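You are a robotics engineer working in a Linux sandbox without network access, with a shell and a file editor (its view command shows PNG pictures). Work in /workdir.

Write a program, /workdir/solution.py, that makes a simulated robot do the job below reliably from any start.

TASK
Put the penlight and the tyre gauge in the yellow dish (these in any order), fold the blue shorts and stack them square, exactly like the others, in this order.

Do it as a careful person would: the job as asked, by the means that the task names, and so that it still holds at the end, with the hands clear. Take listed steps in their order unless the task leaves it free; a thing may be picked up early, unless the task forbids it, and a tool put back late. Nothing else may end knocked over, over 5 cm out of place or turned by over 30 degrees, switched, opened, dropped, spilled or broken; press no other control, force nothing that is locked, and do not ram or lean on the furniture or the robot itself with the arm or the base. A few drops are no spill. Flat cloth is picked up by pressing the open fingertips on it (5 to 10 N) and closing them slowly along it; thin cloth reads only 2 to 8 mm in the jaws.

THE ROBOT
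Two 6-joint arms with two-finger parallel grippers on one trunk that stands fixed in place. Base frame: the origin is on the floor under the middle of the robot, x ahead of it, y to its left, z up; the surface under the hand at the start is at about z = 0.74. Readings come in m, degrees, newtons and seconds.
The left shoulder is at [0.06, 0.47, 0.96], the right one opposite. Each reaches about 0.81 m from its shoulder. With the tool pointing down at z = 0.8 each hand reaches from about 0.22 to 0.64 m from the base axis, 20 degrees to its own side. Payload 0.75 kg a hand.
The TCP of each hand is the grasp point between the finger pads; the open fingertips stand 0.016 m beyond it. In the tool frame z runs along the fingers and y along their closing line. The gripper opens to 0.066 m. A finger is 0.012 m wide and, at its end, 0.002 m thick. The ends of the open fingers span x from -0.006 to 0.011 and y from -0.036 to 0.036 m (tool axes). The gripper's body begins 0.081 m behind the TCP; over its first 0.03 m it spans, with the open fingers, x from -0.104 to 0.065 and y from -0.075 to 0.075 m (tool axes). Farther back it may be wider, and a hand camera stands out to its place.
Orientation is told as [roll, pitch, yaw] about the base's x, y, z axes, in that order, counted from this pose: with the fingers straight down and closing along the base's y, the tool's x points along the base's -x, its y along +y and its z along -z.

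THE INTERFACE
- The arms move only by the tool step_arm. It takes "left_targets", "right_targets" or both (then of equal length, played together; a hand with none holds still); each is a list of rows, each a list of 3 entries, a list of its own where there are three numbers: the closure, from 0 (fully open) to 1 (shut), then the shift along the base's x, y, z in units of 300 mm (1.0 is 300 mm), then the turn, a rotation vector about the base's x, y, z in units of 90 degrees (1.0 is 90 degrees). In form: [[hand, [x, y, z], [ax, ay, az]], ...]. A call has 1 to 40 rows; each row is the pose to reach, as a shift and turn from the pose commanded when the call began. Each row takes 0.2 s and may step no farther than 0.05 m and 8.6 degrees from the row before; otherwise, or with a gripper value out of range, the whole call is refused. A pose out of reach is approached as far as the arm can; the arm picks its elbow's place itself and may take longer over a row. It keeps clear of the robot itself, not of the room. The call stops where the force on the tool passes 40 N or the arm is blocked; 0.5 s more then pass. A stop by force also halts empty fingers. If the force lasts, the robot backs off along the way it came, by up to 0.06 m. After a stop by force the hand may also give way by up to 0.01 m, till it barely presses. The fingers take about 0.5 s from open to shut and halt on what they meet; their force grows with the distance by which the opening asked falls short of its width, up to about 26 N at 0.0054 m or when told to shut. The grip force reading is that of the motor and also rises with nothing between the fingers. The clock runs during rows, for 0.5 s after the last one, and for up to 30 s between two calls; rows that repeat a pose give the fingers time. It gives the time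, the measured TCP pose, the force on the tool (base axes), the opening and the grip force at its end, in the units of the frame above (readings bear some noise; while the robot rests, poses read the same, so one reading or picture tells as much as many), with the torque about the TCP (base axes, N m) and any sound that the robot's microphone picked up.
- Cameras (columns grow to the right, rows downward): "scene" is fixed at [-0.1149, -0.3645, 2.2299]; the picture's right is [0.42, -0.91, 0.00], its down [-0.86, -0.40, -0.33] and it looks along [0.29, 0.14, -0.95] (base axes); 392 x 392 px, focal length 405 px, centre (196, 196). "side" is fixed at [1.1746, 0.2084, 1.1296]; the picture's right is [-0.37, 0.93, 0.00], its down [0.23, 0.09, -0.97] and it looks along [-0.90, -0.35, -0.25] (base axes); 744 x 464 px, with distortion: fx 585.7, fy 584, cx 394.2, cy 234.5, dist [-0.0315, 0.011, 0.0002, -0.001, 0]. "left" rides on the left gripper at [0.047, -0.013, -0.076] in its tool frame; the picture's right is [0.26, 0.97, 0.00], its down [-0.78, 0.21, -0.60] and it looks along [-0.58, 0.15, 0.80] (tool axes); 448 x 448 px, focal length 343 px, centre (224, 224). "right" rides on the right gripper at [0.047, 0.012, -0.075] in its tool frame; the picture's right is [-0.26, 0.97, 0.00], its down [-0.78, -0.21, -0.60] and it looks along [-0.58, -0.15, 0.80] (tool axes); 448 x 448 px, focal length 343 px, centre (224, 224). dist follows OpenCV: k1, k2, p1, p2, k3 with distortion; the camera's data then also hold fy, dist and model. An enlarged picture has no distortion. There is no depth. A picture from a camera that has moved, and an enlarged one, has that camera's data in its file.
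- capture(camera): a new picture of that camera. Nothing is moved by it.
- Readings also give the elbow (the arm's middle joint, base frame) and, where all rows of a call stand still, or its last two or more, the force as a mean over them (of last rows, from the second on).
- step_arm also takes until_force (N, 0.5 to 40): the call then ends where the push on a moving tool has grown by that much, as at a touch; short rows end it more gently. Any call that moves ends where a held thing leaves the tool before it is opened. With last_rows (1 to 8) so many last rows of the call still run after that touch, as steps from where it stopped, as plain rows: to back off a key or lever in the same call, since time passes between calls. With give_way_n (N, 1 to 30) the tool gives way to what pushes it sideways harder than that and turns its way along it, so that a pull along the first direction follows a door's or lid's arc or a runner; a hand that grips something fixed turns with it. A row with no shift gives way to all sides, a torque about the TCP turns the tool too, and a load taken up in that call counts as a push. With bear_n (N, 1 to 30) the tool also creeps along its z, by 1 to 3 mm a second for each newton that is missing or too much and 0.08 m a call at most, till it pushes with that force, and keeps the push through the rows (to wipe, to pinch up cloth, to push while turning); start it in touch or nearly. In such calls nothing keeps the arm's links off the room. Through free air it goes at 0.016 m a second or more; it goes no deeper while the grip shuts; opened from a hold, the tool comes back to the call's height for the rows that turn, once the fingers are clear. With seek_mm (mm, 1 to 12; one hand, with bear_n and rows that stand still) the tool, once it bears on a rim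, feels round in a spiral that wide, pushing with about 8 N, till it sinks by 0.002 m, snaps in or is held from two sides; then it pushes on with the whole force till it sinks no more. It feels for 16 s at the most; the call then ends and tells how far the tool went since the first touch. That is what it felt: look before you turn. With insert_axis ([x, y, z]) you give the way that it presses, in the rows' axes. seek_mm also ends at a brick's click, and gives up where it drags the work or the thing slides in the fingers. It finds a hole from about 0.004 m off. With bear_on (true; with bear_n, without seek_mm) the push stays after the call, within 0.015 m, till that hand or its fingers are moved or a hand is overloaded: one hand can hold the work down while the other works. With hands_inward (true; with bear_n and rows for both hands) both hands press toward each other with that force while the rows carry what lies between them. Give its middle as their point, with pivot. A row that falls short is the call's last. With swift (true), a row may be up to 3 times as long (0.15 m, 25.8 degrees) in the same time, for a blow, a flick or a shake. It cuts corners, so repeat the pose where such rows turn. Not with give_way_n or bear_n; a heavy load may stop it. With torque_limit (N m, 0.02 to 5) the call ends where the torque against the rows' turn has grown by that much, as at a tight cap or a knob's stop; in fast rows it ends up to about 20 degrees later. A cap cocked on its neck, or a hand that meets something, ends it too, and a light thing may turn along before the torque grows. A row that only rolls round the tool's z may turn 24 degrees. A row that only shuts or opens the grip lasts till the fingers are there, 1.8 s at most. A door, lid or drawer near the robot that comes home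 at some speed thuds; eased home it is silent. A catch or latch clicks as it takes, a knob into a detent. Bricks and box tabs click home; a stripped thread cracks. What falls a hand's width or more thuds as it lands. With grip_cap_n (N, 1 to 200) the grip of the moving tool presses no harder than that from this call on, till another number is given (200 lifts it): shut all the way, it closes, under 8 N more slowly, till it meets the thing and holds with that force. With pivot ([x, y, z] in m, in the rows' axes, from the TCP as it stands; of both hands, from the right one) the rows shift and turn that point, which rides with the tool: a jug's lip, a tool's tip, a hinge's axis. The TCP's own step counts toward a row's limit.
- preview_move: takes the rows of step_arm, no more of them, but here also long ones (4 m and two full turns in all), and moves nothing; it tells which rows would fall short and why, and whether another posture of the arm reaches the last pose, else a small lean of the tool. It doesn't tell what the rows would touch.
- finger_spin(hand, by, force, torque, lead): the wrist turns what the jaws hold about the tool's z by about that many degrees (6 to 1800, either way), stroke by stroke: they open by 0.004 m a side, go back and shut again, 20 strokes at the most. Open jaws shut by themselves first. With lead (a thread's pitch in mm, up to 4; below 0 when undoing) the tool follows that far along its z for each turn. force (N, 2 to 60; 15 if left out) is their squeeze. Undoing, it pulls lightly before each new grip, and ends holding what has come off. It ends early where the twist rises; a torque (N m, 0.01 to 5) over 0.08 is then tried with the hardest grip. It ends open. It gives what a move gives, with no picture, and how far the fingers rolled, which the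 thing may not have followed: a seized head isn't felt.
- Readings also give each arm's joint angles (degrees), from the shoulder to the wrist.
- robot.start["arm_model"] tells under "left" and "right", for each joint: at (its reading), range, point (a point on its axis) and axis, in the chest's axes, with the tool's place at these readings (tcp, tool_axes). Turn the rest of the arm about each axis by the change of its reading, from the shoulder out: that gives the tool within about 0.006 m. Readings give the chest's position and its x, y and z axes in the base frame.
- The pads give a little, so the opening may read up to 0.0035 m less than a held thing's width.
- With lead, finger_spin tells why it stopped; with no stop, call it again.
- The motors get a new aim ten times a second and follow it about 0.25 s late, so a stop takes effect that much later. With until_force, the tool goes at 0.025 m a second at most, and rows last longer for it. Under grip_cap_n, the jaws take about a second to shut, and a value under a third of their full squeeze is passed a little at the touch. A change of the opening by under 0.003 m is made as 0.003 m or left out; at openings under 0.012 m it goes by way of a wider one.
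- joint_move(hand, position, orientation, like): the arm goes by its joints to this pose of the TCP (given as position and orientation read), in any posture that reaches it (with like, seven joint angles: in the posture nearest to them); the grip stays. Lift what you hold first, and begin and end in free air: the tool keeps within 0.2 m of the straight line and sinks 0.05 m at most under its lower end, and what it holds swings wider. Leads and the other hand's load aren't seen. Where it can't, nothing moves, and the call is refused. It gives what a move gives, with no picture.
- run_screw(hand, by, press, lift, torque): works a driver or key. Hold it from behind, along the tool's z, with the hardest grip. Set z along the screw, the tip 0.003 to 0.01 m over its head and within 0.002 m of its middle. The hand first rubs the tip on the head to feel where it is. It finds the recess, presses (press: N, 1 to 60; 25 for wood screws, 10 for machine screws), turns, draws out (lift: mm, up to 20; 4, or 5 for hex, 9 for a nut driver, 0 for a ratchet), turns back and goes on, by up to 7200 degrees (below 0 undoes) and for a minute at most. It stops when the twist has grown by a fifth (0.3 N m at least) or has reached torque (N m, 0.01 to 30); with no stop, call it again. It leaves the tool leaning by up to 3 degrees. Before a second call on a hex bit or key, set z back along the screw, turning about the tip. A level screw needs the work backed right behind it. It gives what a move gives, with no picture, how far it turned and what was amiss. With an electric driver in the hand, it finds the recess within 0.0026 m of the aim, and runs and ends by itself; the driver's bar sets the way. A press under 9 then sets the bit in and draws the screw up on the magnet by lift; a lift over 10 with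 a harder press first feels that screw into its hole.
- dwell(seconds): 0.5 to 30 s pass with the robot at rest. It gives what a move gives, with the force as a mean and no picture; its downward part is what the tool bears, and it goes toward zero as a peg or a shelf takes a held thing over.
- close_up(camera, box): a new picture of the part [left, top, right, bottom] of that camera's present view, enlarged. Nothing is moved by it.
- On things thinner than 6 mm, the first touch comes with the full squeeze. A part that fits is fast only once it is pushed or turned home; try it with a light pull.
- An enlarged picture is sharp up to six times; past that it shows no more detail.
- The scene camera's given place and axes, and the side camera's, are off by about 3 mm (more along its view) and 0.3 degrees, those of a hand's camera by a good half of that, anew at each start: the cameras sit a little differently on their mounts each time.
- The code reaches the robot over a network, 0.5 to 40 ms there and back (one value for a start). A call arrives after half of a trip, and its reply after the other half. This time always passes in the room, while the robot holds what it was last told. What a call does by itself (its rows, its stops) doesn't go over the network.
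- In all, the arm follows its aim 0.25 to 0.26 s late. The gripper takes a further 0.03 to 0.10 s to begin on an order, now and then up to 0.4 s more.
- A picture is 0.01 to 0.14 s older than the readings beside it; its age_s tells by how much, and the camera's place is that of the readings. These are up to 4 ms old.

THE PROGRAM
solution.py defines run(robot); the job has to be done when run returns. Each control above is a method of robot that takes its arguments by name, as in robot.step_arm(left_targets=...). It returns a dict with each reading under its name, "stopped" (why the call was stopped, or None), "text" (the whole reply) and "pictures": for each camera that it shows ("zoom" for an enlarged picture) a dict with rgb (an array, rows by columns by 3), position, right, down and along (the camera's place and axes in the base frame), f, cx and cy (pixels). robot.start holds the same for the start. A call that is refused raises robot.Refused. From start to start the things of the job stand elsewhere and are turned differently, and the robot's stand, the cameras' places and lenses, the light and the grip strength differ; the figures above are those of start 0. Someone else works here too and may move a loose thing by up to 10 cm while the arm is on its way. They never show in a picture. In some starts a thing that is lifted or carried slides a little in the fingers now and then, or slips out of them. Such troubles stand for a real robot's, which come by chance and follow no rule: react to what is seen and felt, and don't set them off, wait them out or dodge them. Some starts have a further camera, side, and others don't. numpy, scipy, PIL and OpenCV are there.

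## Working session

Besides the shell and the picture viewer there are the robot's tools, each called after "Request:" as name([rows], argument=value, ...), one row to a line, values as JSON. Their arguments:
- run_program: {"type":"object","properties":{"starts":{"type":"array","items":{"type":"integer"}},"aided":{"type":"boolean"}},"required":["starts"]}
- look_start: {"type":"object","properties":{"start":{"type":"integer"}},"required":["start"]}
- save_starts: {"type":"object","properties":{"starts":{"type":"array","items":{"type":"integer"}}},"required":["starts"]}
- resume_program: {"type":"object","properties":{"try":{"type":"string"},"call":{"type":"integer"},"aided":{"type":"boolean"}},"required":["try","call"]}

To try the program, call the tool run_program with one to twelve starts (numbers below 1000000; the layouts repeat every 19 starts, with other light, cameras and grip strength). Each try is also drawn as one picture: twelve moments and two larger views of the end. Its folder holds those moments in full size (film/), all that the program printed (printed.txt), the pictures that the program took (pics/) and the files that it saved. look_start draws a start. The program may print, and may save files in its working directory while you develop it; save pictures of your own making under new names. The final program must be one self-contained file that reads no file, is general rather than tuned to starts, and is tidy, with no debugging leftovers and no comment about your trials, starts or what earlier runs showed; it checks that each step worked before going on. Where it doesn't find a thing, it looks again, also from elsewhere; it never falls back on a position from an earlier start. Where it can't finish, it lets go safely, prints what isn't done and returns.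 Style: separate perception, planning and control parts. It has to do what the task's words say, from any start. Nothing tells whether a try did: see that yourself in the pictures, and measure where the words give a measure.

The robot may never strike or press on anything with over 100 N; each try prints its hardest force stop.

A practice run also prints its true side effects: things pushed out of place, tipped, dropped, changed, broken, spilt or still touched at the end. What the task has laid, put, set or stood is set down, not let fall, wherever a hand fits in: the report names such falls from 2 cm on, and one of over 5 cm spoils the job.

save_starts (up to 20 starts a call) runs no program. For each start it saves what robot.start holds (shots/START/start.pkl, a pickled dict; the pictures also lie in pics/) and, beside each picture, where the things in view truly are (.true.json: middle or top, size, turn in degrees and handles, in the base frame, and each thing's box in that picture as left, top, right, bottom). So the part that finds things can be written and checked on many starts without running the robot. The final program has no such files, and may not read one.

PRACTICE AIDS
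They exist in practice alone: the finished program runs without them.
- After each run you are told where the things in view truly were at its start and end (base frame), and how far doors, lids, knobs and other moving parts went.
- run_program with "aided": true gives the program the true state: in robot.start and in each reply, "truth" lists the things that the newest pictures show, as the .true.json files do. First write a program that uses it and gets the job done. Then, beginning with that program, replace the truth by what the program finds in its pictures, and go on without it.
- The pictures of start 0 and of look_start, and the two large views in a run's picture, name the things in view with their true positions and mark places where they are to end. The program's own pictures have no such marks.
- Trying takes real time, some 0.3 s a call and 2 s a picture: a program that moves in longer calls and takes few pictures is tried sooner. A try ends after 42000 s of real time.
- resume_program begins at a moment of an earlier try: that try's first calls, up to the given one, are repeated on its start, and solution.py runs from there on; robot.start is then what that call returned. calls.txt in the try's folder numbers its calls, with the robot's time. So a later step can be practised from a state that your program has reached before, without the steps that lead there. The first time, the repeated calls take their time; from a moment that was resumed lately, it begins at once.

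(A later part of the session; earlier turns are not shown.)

```bash
cd /workdir; wc -l src/*.py; cat dev/mk.sh dev/final.sh
```

```text
   322 src/a_geometry.py
   304 src/a_plans.py
   236 src/b_perception.py
   118 src/b_qcloth.py
   370 src/c_control.py
   256 src/d_things.py
   443 src/d_tshorts.py
   136 src/e_job.py
  2185 total
#!/bin/bash
cd /workdir; cat src/a_geometry.py src/a_plans.py src/b_*.py src/c_control.py src/d_*.py src/e_job.py dev/dbg.py dev/ids.py dev/$1 dev/wrap.py > solution.py; python3 -m py_compile solution.py
#!/bin/bash
cd /workdir; cat src/a_geometry.py src/a_plans.py src/b_*.py src/c_control.py src/d_*.py src/e_job.py > solution.py; python3 -m py_compile solution.py
```

```bash
cd /workdir; cat src/d_tshorts.py
```

```text
# ----------------------------------------------------------------------------
# The job: the shorts
# ----------------------------------------------------------------------------

WIDE_HOLD = {"left": -20, "right": 20}


class Spreader:
    """Gets the shorts from a heap, or from a fold gone wrong, to a hold on both ends of their waistband."""

    TWISTS = (15, -55, -100, -25, -130, -75)

    def __init__(self, workplace):
        self.workplace = workplace
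        self.arms, self.hands, self.cameras = workplace.arms, workplace.hands, workplace.cameras
        self.near, self.front = workplace.table.near, workplace.table.front

    def take_waistband(self):
        if self.take_first_corner() and self.take_second_corner():
            return
        self.take_farthest_corners()
        if not self.take_trailing_waistband():
            raise Setback("the waistband is not found")

    def take_first_corner(self):
        """Takes an end of the waistband with the left hand, if it is known where one lies; tells whether it has."""
        corner, self.workplace.waist_corner = self.workplace.waist_corner, None
        if corner is not None:
            return self.take_corner_from_table(corner)
        in_tray = not self.gather() and touches(self.workplace.tray, self.workplace.find_shorts(), 0.0)
        return in_tray and any(map(self.take_corner_from_tray, (False, True)))

    def gather(self):
        """Leaves the cloth in one hand at most, and tells which."""
        arms, hands = self.arms, self.hands
        holding = [hand for hand in HANDS if hands.holds_cloth(hand)]
        if len(holding) == 2:
            self.hand_over("left")
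        for hand in HANDS:
            if hand not in holding and not arms.is_parked(hand):
                hands.release([hand])
        arms.park()
        return holding[0] if holding else None

    def hand_over(self, keeper):
        """Lets the cloth hang from one hand, and frees the other where the cloth has little way to swing."""
        other, span, x = OTHER[keeper], self.hands.span(), self.front + 0.09
        self.arms.carry({**reaching(keeper, (x, 0.09 * SIDE[keeper], TABLE + 0.6), 80),
                         **reaching(other, (x, (0.2 * span + 0.04) * SIDE[other], TABLE + 0.6 - 0.65 * span), 0)})
        self.arms.set_closure([other], closure_for(0.045), hold=2)
        self.arms.park([other])

    def take_anywhere(self, hand, point, ground):
        point = at(point, ground + 0.007)
        self.hands.hover({hand: Pinch(point, 0.0, 0.045, 90)}, height=0.08)
        if not self.hands.pinch({hand: point}, level=False):
            raise Setback("the shorts are not caught")

    def pick_up(self):
        """Takes the loose shorts near their edge with the hand that reaches them better, and tells which."""
        view, cloth = self.workplace.look_at_shorts(self.workplace.find_shorts(), 0.4)
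        points = view.points[view.grown(cloth, -0.025) & (view.points[..., 0] > self.front)]
        hand, point = min(((hand, point) for hand in HANDS for point in points[::20]),
                          key=lambda choice: abs(distance(choice[1], SHOULDER[choice[0]]) - 0.45))
        self.take_anywhere(hand, point, TABLE)
        return hand

    def raise_clear(self, hand):
        """Lifts the cloth straight up from where the hand holds it, and on till it hangs free."""
        arms = self.arms
        start = arms.position(hand)
        arms.carry({hand: (at(start, max(start[2], TABLE + 0.36)), yaw_of(arms.aim[hand].axes))})
        self.hands.tighten([hand])
        arms.carry(reaching(hand, (0.5, (0.25 if hand == "left" else -0.1), TABLE + 0.65), 60))

    def pinch_tip(self, hand, tip):
        """Pinches a corner that lies on the table; the hand's own camera has a say in where it is."""
        point = at(tip.point + 0.017 * tip.inward, TABLE + 0.004)
        try:
            self.hands.hover({hand: Pinch(point, heading(tip.inward) + 35 * SIDE[hand], 0.045, 40)}, height=0.05)
        except Setback:
            return False
        seen = tip_near(self.cameras.hand_view(hand, tip.point, 0.07, TABLE + 0.009), tip.point) or tip
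        return self.pinch_or_leave(hand, point + at(seen.point - tip.point, 0) / 2)

    def pinch_or_leave(self, hand, point):
        if self.hands.pinch({hand: point}, level=False):
            return True
        self.hands.release([hand])
        self.arms.park([hand])
        return False

    def hangs_by_waist(self):
        """Lifts both pinches, and tells whether they are a waistband's width apart."""
        self.arms.carry({hand: ((0.46, 0.14 * SIDE[hand], TABLE + 0.56), WIDE_HOLD[hand]) for hand in HANDS})
        span = self.hands.stretch(0.38)
        return 0.3 < span < 0.365 and all(map(self.hands.holds_cloth, HANDS))

    # From one end of the waistband

    def take_corner_from_table(self, expected):
        """Pinches the outermost end of the waistband so narrowly that the other end stays out, should it lie beneath."""
        hands, inset = self.hands, 0.017
        hands.leave_lying()
        for thickest in (0.0046, 0.0046, 0.007):
            view, cloth = self.workplace.look_at_shorts(expected.origin, 0.2, cell=0.0015)
            tip = outermost_tip(cloth_tips(view, cloth, view.seen, 0.016), expected)
            if tip is None or touches(self.workplace.tray, tip.point, 0.01):
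                break
            point = at(tip.point + inset * tip.inward, TABLE + 0.004)
            hands.hover({"left": Pinch(point, expected.angle + 90, 0.02 + inset, 40, (0.0,))}, height=0.05)
            seen = tip_near(self.cameras.hand_view("left", tip.point, 0.07, TABLE + 0.012), tip.point, 0.02) or tip
            point += at(seen.point - tip.point, 0) / 2
            caught = hands.pinch({"left": point}, level=False)
            if caught and self.arms.opening("left") < thickest:
                return True
            inset += -0.006 if caught else 0.007
            hands.leave_lying()
        return False

    def take_corner_from_tray(self, by_hand):
        tray, z = self.workplace.look_at_tray(), TABLE + 0.012
        view = self.cameras.top_view(tray.frame.origin, 0.2, z, 0.0012)
        wall = tray.frame.world([(-0.1, tray.width / 2), (0, tray.width / 2)])
        if by_hand or not view.sample(view.framed, wall).all():
            view = self.workplace.view_by_hand(wall.mean(axis=0), 0.15, z)
        tips = cloth_tips(view, largest_patch(view.coloured("blue")), view.seen, 0.014)
        if not tips:
            return False
        corner = max(tips, key=lambda tip: tray.frame.local(tip.point) @ (-0.35, 1)).point
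        inset = 0.026 * unit(tray.frame.world((0.02, 0.01)) - corner)
        self.hands.hover({"left": Pinch(at(corner + inset, z - 0.005), tray.frame.angle + 90, 0.045, 10)}, height=0.05)
        seen = tip_near(self.cameras.hand_view("left", corner, 0.07, z), corner)
        return seen is not None and self.pinch_or_leave("left", at(seen.point + inset, z - 0.005))

    def take_second_corner(self):
        """Trails the shorts from the left hand till the right has the waistband's other end, and tells whether it has."""
        self.raise_clear("left")
        for count, twist in enumerate(self.TWISTS):
            if not self.hands.holds_cloth("left"):
                break
            self.trail_from_corner(twist, 0.05 if count else 0.075)
            tip = self.second_corner()
            if tip and self.pinch_tip("right", tip):
                if self.hangs_by_waist():
                    return True
                self.gather()
        return False

    def trail_from_corner(self, twist, overshoot):
        """Lets the shorts hang from the left hand and draws them sideways onto the table."""
        x = max(0.34, self.near + 0.05)
        start, end = -leftmost_reach(x, 0.63), leftmost_reach(x + 0.13, 0.685) + overshoot
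        self.arms.carry(reaching("left", (x, start, TABLE + 0.63), 85, twist), hold=3)
        self.arms.carry(reaching("left", (x, start + 0.02, TABLE + 0.53), 60, twist),
                        reaching("left", (x + 0.01, end, TABLE + 0.285), 0, twist))

    def second_corner(self):
        """The waistband's other end, where it lies free beyond the trailing cloth, or None."""
        for lowered in (False, True):
            hand = self.arms.position("left")
            view = self.cameras.top_view(hand[:2] + (0.08, -0.08), 0.2, TABLE + 0.01, 0.0015)
            tips = cloth_tips(view, view.coloured("blue"), view.warmth() > 0.4 * self.workplace.warmth)
            tip, length = likeliest_waist_end(tips, hand, 0.27 if lowered else 0.285)
            if lowered or length < 0.335:
                return tip
            self.arms.shift({"left": -0.03 * UP})

    # From anywhere

    def take_farthest_corners(self):
        """Hands the shorts on by whatever hangs lowest, which leads to the outer corners of both legs."""
        holder = self.gather() or self.pick_up()
        self.raise_clear(holder)
        for count in range(8):
            if not self.hands.holds_cloth(holder):
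                break
            tail = self.draw_out_tail(holder)
            if tail and self.pinch_tip(OTHER[holder], tail):
                half = self.hands.span() / 2
                self.arms.carry(*two_handed(Frame(np.array([self.front + 0.12, 0.0]), 0.0), half, [(0, 0.42)], WIDE_HOLD))
                if self.hands.stretch(0.72) > 0.66 - 0.008 * count and all(map(self.hands.holds_cloth, HANDS)):
                    return
                if all(map(self.hands.holds_cloth, HANDS)):
                    self.hand_over(OTHER[holder])
                holder = self.gather() or holder
        raise Setback("the legs' corners are not found")

    def draw_out_tail(self, holder):
        """Brushes the hanging shorts over the table, ever lower, till their lowest corner trails; gives it or None."""
        x, side = max(0.36, self.near + 0.1), SIDE[holder]
        for height in (0.55, 0.47, 0.39, 0.31, 0.23, 0.15):
            start = -side * leftmost_reach(x, 0.585 if height > 0.5 else 0.63)
            self.arms.carry(reaching(holder, (x, start, TABLE + height + 0.18), 100), hold=4)
            self.arms.carry(reaching(holder, (x, 0.3 * side, TABLE + height), 70), step=0.035)
            view = self.cameras.top_view((x, 0.03 * side), 0.23, TABLE + 0.005, 0.0015)
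            beneath = self.workplace.on_table(view) & (np.abs(view.points[..., 0] - x) < 0.13)
            tail = farthest_tip(view, self.workplace.beside_pile(view) & beneath, (0.0, -side))
            if tail and tail.point[0] < self.front:
                x = min(x + 0.07, 0.51)
            elif tail and side * tail.point[1] < 0.12:
                return tail
        return None

    def take_trailing_waistband(self):
        """Lays the shorts down from their legs' corners and takes the ends of the edge that trails; tells whether it has."""
        frame, edge = Frame(np.array([0.0, 0.015]), 0.0), self.front + 0.055
        stations = drawing_out(edge) + [(min(edge + 0.42, room_ahead(frame, 0.25, FAR_REACH)), 0.04)]
        self.hands.lay(two_handed(frame, 0.25, stations, WIDE_HOLD, TABLE + 0.02))
        self.hands.release(HANDS)
        view, cloth = self.workplace.look_at_shorts(frame.world((edge + 0.13, 0)), cell=0.0015)
        ends = nearest_waist_ends([tip for tip in cloth_tips(view, cloth, view.seen) if self.front < tip.point[0] < edge + 0.15])
        return ends and all(self.pinch_tip(hand, ends[hand]) for hand in HANDS) and self.hangs_by_waist()

    # Out of the way

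    def take_off_pile(self):
        """Moves the shorts from the pile's top, or from near it, to the left, and keeps hold of them."""
        if self.gather() == "right":
            self.put_down()
        if not self.hands.holds_cloth("left"):
            try:
                self.take_anywhere("left", self.workplace.find_shorts(), TABLE)
            except Setback:
                self.take_anywhere("left", self.workplace.pile.world((0.09, -0.07)), PILE_TOP)
        self.raise_clear("left")
        self.arms.carry(*(reaching("left", (self.front + 0.16, y, TABLE + height), lean)
                          for y, height, lean in ((0.22, 0.6, 60), (0.3, 0.05, 0))))

    def put_down(self):
        """Lays what is held in the middle of the table, well away from its edge."""
        hand = self.gather()
        if hand:
            self.raise_clear(hand)
            if self.arms.carry(*(reaching(hand, (self.front + ahead, y * SIDE[hand], TABLE + height), lean)
                                 for ahead, y, height, lean in ((0.14, 0.05, 0.6, 80), (0.24, 0.12, 0.05, 0)))):
                self.hands.release([hand])


class Folder:
    """Lays the shorts out from their waistband, folds them twice and stacks them."""

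    def __init__(self, workplace):
        self.workplace = workplace
        self.arms, self.hands, self.cameras = workplace.arms, workplace.hands, workplace.cameras
        self.near, self.front = workplace.table.near, workplace.table.front
        self.allowance = np.array([0.001, 0.003])

    def note_corner(self, frame, point, way):
        """Remembers where an end of the waistband lies and which way it runs, in case the folding has to begin anew."""
        self.workplace.waist_corner = Frame(frame.world(point), frame.angle + way)

    # Folding lengthwise

    def look_at_hems(self):
        view, cloth = self.workplace.look_at_shorts((self.front + 0.2, FOLDING_LINE), z=TABLE + 0.005)
        return view, cloth, inner_hem_corners(view, cloth, Frame(np.array([self.front + 0.05, FOLDING_LINE]), 180.0))

    def lay_flat(self):
        """Draws the shorts out on the table till their legs end side by side; gives the frame between the waistband's ends."""
        frame, half = Frame(np.array([0.0, FOLDING_LINE]), 0.0), self.hands.span() / 2
        for again in range(3):
            stations = outward_lay(self.near + 0.045 + 0.012 * again, room_ahead(frame, half, FAR_REACH + 0.005))
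            if again:
                self.arms.carry(*two_handed(frame, half, [(0.55, LENGTH + 0.1)], WIDE_HOLD))
            self.hands.lay(two_handed(frame, half, stations, WIDE_HOLD))
            corners = self.look_at_hems()[2]
            if corners is not None and corners[:, 0].min() > self.near + 0.015 and np.ptp(corners[:, 0]) < 0.035 + 0.01 * again:
                waist = frame_between(self.hands.holds())
                self.hands.release(HANDS)
                self.note_corner(waist, (-0.015, half), -90)
                return waist
        raise Setback("the shorts do not lie flat")

    def take_hems(self, corners):
        """Pinches the inner corners of both legs together, first closing the gap between them."""
        hands, trusted = self.hands, 0.06
        for attempt in range(7):
            middle = corners.mean(axis=0)
            skew = np.clip(np.degrees(np.arctan2(corners[0, 0] - corners[1, 0], 0.06)), -30, 30)
            hands.hover({"right": Pinch(at(middle + (0.018, 0), TABLE + 0.004), 90 + skew, FULL_OPENING, 10)}, 90, height=0.06)
            view = self.cameras.hand_view("right", middle, 0.11, TABLE + 0.005)
            seen = inner_hem_corners(view, view.coloured("blue"), Frame(middle, 180.0))
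            if seen is not None and distance(seen.mean(axis=0), middle) < trusted:
                corners = seen
            if distance(corners.mean(axis=0), middle) > 0.025:
                continue
            (x, y), gap, trusted = corners.mean(axis=0), corners[1, 1] - corners[0, 1], 0.022
            point = at((max(x + 0.018, self.near + 0.02), y), TABLE + 0.004)
            if gap > (0.022 if attempt < 2 or attempt % 2 else 0.045):
                corners = self.close_gap(corners, point)
            elif hands.pinch({"right": point}, 0.003, lift=0.04):
                return
            else:
                hands.put_back({"right": point}, {"right": closure_for(0.05)})
        raise Setback("the legs' ends are not caught")

    def close_gap(self, corners, point):
        """Draws the legs' ends together, or one of them if the fingers do not span the gap; tells where they should be now."""
        arms, hands = self.arms, self.hands
        gap = corners[1, 1] - corners[0, 1]
        one_sided = gap > 0.05
        point = point - (0, one_sided * (gap - 0.042) / 2, 0)
        opening = max(FULL_OPENING + 0.008 - gap, 0.025)
        hands.press({"right": point}, level=True)
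        arms.set_closure(["right"], closure_for(opening))
        arms.settle({"right": hands.tool_place("right", point) + 0.04 * UP}, 0.02)
        return corners + np.outer((1, one_sided - 1), (0, (FULL_OPENING - opening) / 2))

    def take_centre_line(self, waist):
        """Pinches the flat shorts in the waistband's middle, lifts any pleat out of them and pinches the legs' ends."""
        view, cloth, corners = self.look_at_hems()
        if corners is None:
            raise Setback("the shorts do not lie flat")
        ahead, edge = direction(waist.angle), edge_point(view, cloth, waist, (-0.08, 0), 0, 0.12)
        inset = max(0.03, 1.25 * (distance(edge, SHOULDER["left"]) - 0.7))
        point = at(edge - inset * ahead, TABLE + 0.004)
        self.hands.hover({"left": Pinch(point, waist.angle + 90, 0.045, 20)}, 90, height=0.06)
        for least in (0.0038, 0.0036, 0.0033):
            if self.hands.pinch({"left": point}, least):
                break
            # The lower layer lags behind, so the upper one is set back onto it.
            point -= at(0.016 * ahead, 0)
            self.hands.put_back({"left": point}, {"left": closure_for(0.045)})
        else:
            raise Setback("the waistband's middle is not caught")
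        pleat = max(LENGTH - 0.02 - distance(edge, corners.mean(axis=0)), 0.0)
        self.arms.carry({"left": (point + (0.04 + 0.9 * pleat) * UP, yaw_of(self.arms.aim["left"].axes))}, step=0.03)
        self.take_hems(corners)

    def halve(self, waist):
        """Lifts the flat shorts by their centre line and lays them down doubled, across the table."""
        arms, hands = self.arms, self.hands
        self.take_centre_line(waist)
        self.workplace.waist_corner = None
        yaws = {hand: wrapped(yaw_of(arms.aim[hand].axes) + 90) for hand in HANDS}
        lay = Frame(np.array([max(self.near + 0.035, 0.275), 0.0]), 0.0)
        arms.carry(*(two_handed(Frame(np.array([x, FOLDING_LINE - 0.02]), angle), half, [(0, height)], yaws)[0]
                     for x, angle, half, height in ((0.43, -70, 0.16, 0.27), (0.45, -35, 0.18, 0.33), (0.5, 0, 0.19, 0.37))))
        half = hands.stretch(0.45) / 2
        hands.lay(two_handed(lay, half, inward_lay(0.285, min(0.455, room_ahead(lay, half, 0.745))), yaws))
        hands.release(HANDS)
        self.note_corner(lay, (0.17, half + 0.013), 180)

    # Folding across

    def take_cross_fold(self):
        """Pinches all layers of the halved shorts at both ends of the second fold."""
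        view, cloth = self.workplace.look_at_shorts((self.front + 0.13, 0.0))
        strip, misfit = measure_strip(view, cloth)
        if misfit > 0.014:
            raise Setback("the shorts are not halved neatly")
        along, slant = cross_fold({along: strip_edge(view, cloth, strip, along, 1) for along in (0.36, 0.4, 0.44)})
        points = {}
        for hand, inset in (("left", 0.026), ("right", 0.043)):
            across = strip_edge(view, cloth, strip, along, -SIDE[hand]) + SIDE[hand] * inset
            points[hand] = at(strip.world((along + slant * (across - 0.135), across)), TABLE + 0.007)
        line = frame_between(points).angle
        self.hands.hover({hand: Pinch(points[hand], line, FULL_OPENING, 60) for hand in HANDS}, -90, height=0.05)
        deeper = {hand: -0.012 * SIDE[hand] * left_of(direction(line)) for hand in HANDS}
        if not self.hands.pinch(points, 0.004, deeper, lift=0.06, force=18.0, tug=True):
            raise Setback("the cross fold is not caught")

    def held_line(self):
        """The frame between the hands, half their distance, and their yaws in that frame."""
        frame = frame_between(self.hands.holds())
        return frame, self.hands.span() / 2, {hand: yaw_of(self.arms.aim[hand].axes) - frame.angle for hand in HANDS}

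    def fold_across(self):
        """Lifts the halved shorts by the cross fold and lays them down doubled, without letting go."""
        self.take_cross_fold()
        self.workplace.waist_corner = None
        held, half, yaws = self.held_line()
        self.arms.carry(*(two_handed(Frame(held.origin + (ahead, 0), angle), half, [(0, height)], yaws)[0]
                          for ahead, angle, height in ((0, 90, 0.2), (0.015, 75, 0.31), (0.045, 45, 0.33), (0.09, 0, 0.34))))
        half = self.hands.stretch(0.26) / 2
        lay = Frame(np.array([max(self.near + 0.02, 0.3), 0.01]), 0.0)
        self.hands.lay(two_handed(lay, half, inward_lay(0.265, min(0.435, room_ahead(lay, half, 0.745))), yaws))

    def set_aside(self, stacking):
        """Slides the folded shorts to the left, where the left hand keeps its hold, and checks them."""
        _, half, yaws = self.held_line()
        aside = waiting_place(self.workplace.table, stacking, half)
        self.arms.carry(*two_handed(aside, half, [(0, self.arms.aim["right"].position[2] - TABLE), (0, 0.03)], yaws), step=0.03)
        hold = self.hands.fingertips("right")
        self.hands.release(["right"])
        self.note_corner(aside, (0.225, -0.058), 90)
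        return self.check_pack(aside, hold)

    def check_pack(self, aside, hold):
        """The rectangle round the folded shorts, and where the right hand can take them again."""
        view, cloth = self.workplace.look_at_shorts(aside.world((0.1, 0)), 0.26, TABLE + 0.015, 0.0015)
        arm = (view.warmth() < 0.4 * self.workplace.warmth) & ~view.coloured("blue") & self.workplace.on_table(view)
        pack, misfit = measure_pack(view, cloth, view.grown(view.grown(arm, -0.004), 0.006), aside.angle)
        if misfit > 0.012 or not (0.252 < pack.length < 0.3 and 0.289 < pack.width < 0.335):
            raise Setback("the shorts are not folded neatly")
        edge = edge_point(view, cloth, pack.frame, pack.frame.local(hold) + (0.03, 0), 180)
        return pack, edge + 0.016 * direction(pack.frame.angle)

    # Stacking

    def lay_on_pile(self, pack, hold):
        """Lifts the folded shorts by their fold and lays them on the pile; tells where they were let go."""
        arms, hands, pile = self.arms, self.hands, self.workplace.pile
        ahead, point = direction(pack.frame.angle), at(hold, TABLE + 0.008)
        left = hands.fingertips("left")
        hands.hover({"right": Pinch(point, pack.frame.angle, 0.056, 35)}, height=0.05)
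        if not hands.pinch({"right": point}, 0.0042, {"right": 0.005 * ahead}):
            raise Setback("the folded shorts are not caught")
        self.workplace.waist_corner = None
        goals = {hand: pile.world(STACK.frame.world(pack.frame.local(place) + self.allowance))
                 for hand, place in (("left", left), ("right", hold + 0.01 * ahead))}
        lay = frame_between(goals)
        held, half, yaws = self.held_line()
        arms.carry(*two_handed(held, half, [(0.02, 0.1), (0.05, 0.25), (0.05, 0.34)], yaws))
        arms.carry(*two_handed(lay, half, [(0.15, 0.37)], yaws))
        half = hands.stretch(0.26) / 2 - 0.002
        lay = Frame(Frame(goals["left"], lay.angle).world((0, -half)), lay.angle)
        room = room_ahead(lay, half, 0.745)
        places = two_handed(lay, half, [(min(ahead, room), height) for ahead, height in PILE_LAY], yaws, PILE_TOP + 0.006)
        hands.lay(places)
        arms.settle({hand: place[0] for hand, place in places[-1].items()}, 0.005)
        holds = hands.holds()
        hands.release(HANDS)
        return holds

    def lies_square(self):
        """Whether the shorts keep within the pile's edges; the next lay allows for what stands out."""
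        self.arms.park()
        pile = self.workplace.pile
        overhang = measure_overhang(self.cameras.top_view(pile.world(PILE_MIDDLE), 0.27, PILE_TOP + 0.006, 0.0015), pile, STACK)
        self.allowance += 0.6 * np.subtract(*overhang.clip(0))
        return overhang.max() < 0.014

    def take_back(self, holds):
        """Takes the stacked shorts again by the places where they were let go."""
        line = frame_between(holds).angle
        points = {hand: at(hold[:2] - 0.008 * direction(line), PILE_TOP + 0.008) for hand, hold in holds.items()}
        self.hands.hover({hand: Pinch(points[hand], line, 0.056, 35) for hand in HANDS}, height=0.05)
        if not self.hands.pinch(points, 0.0042, {hand: 0.005 * direction(line) for hand in HANDS}):
            raise Setback("the stacked shorts are not caught")
```

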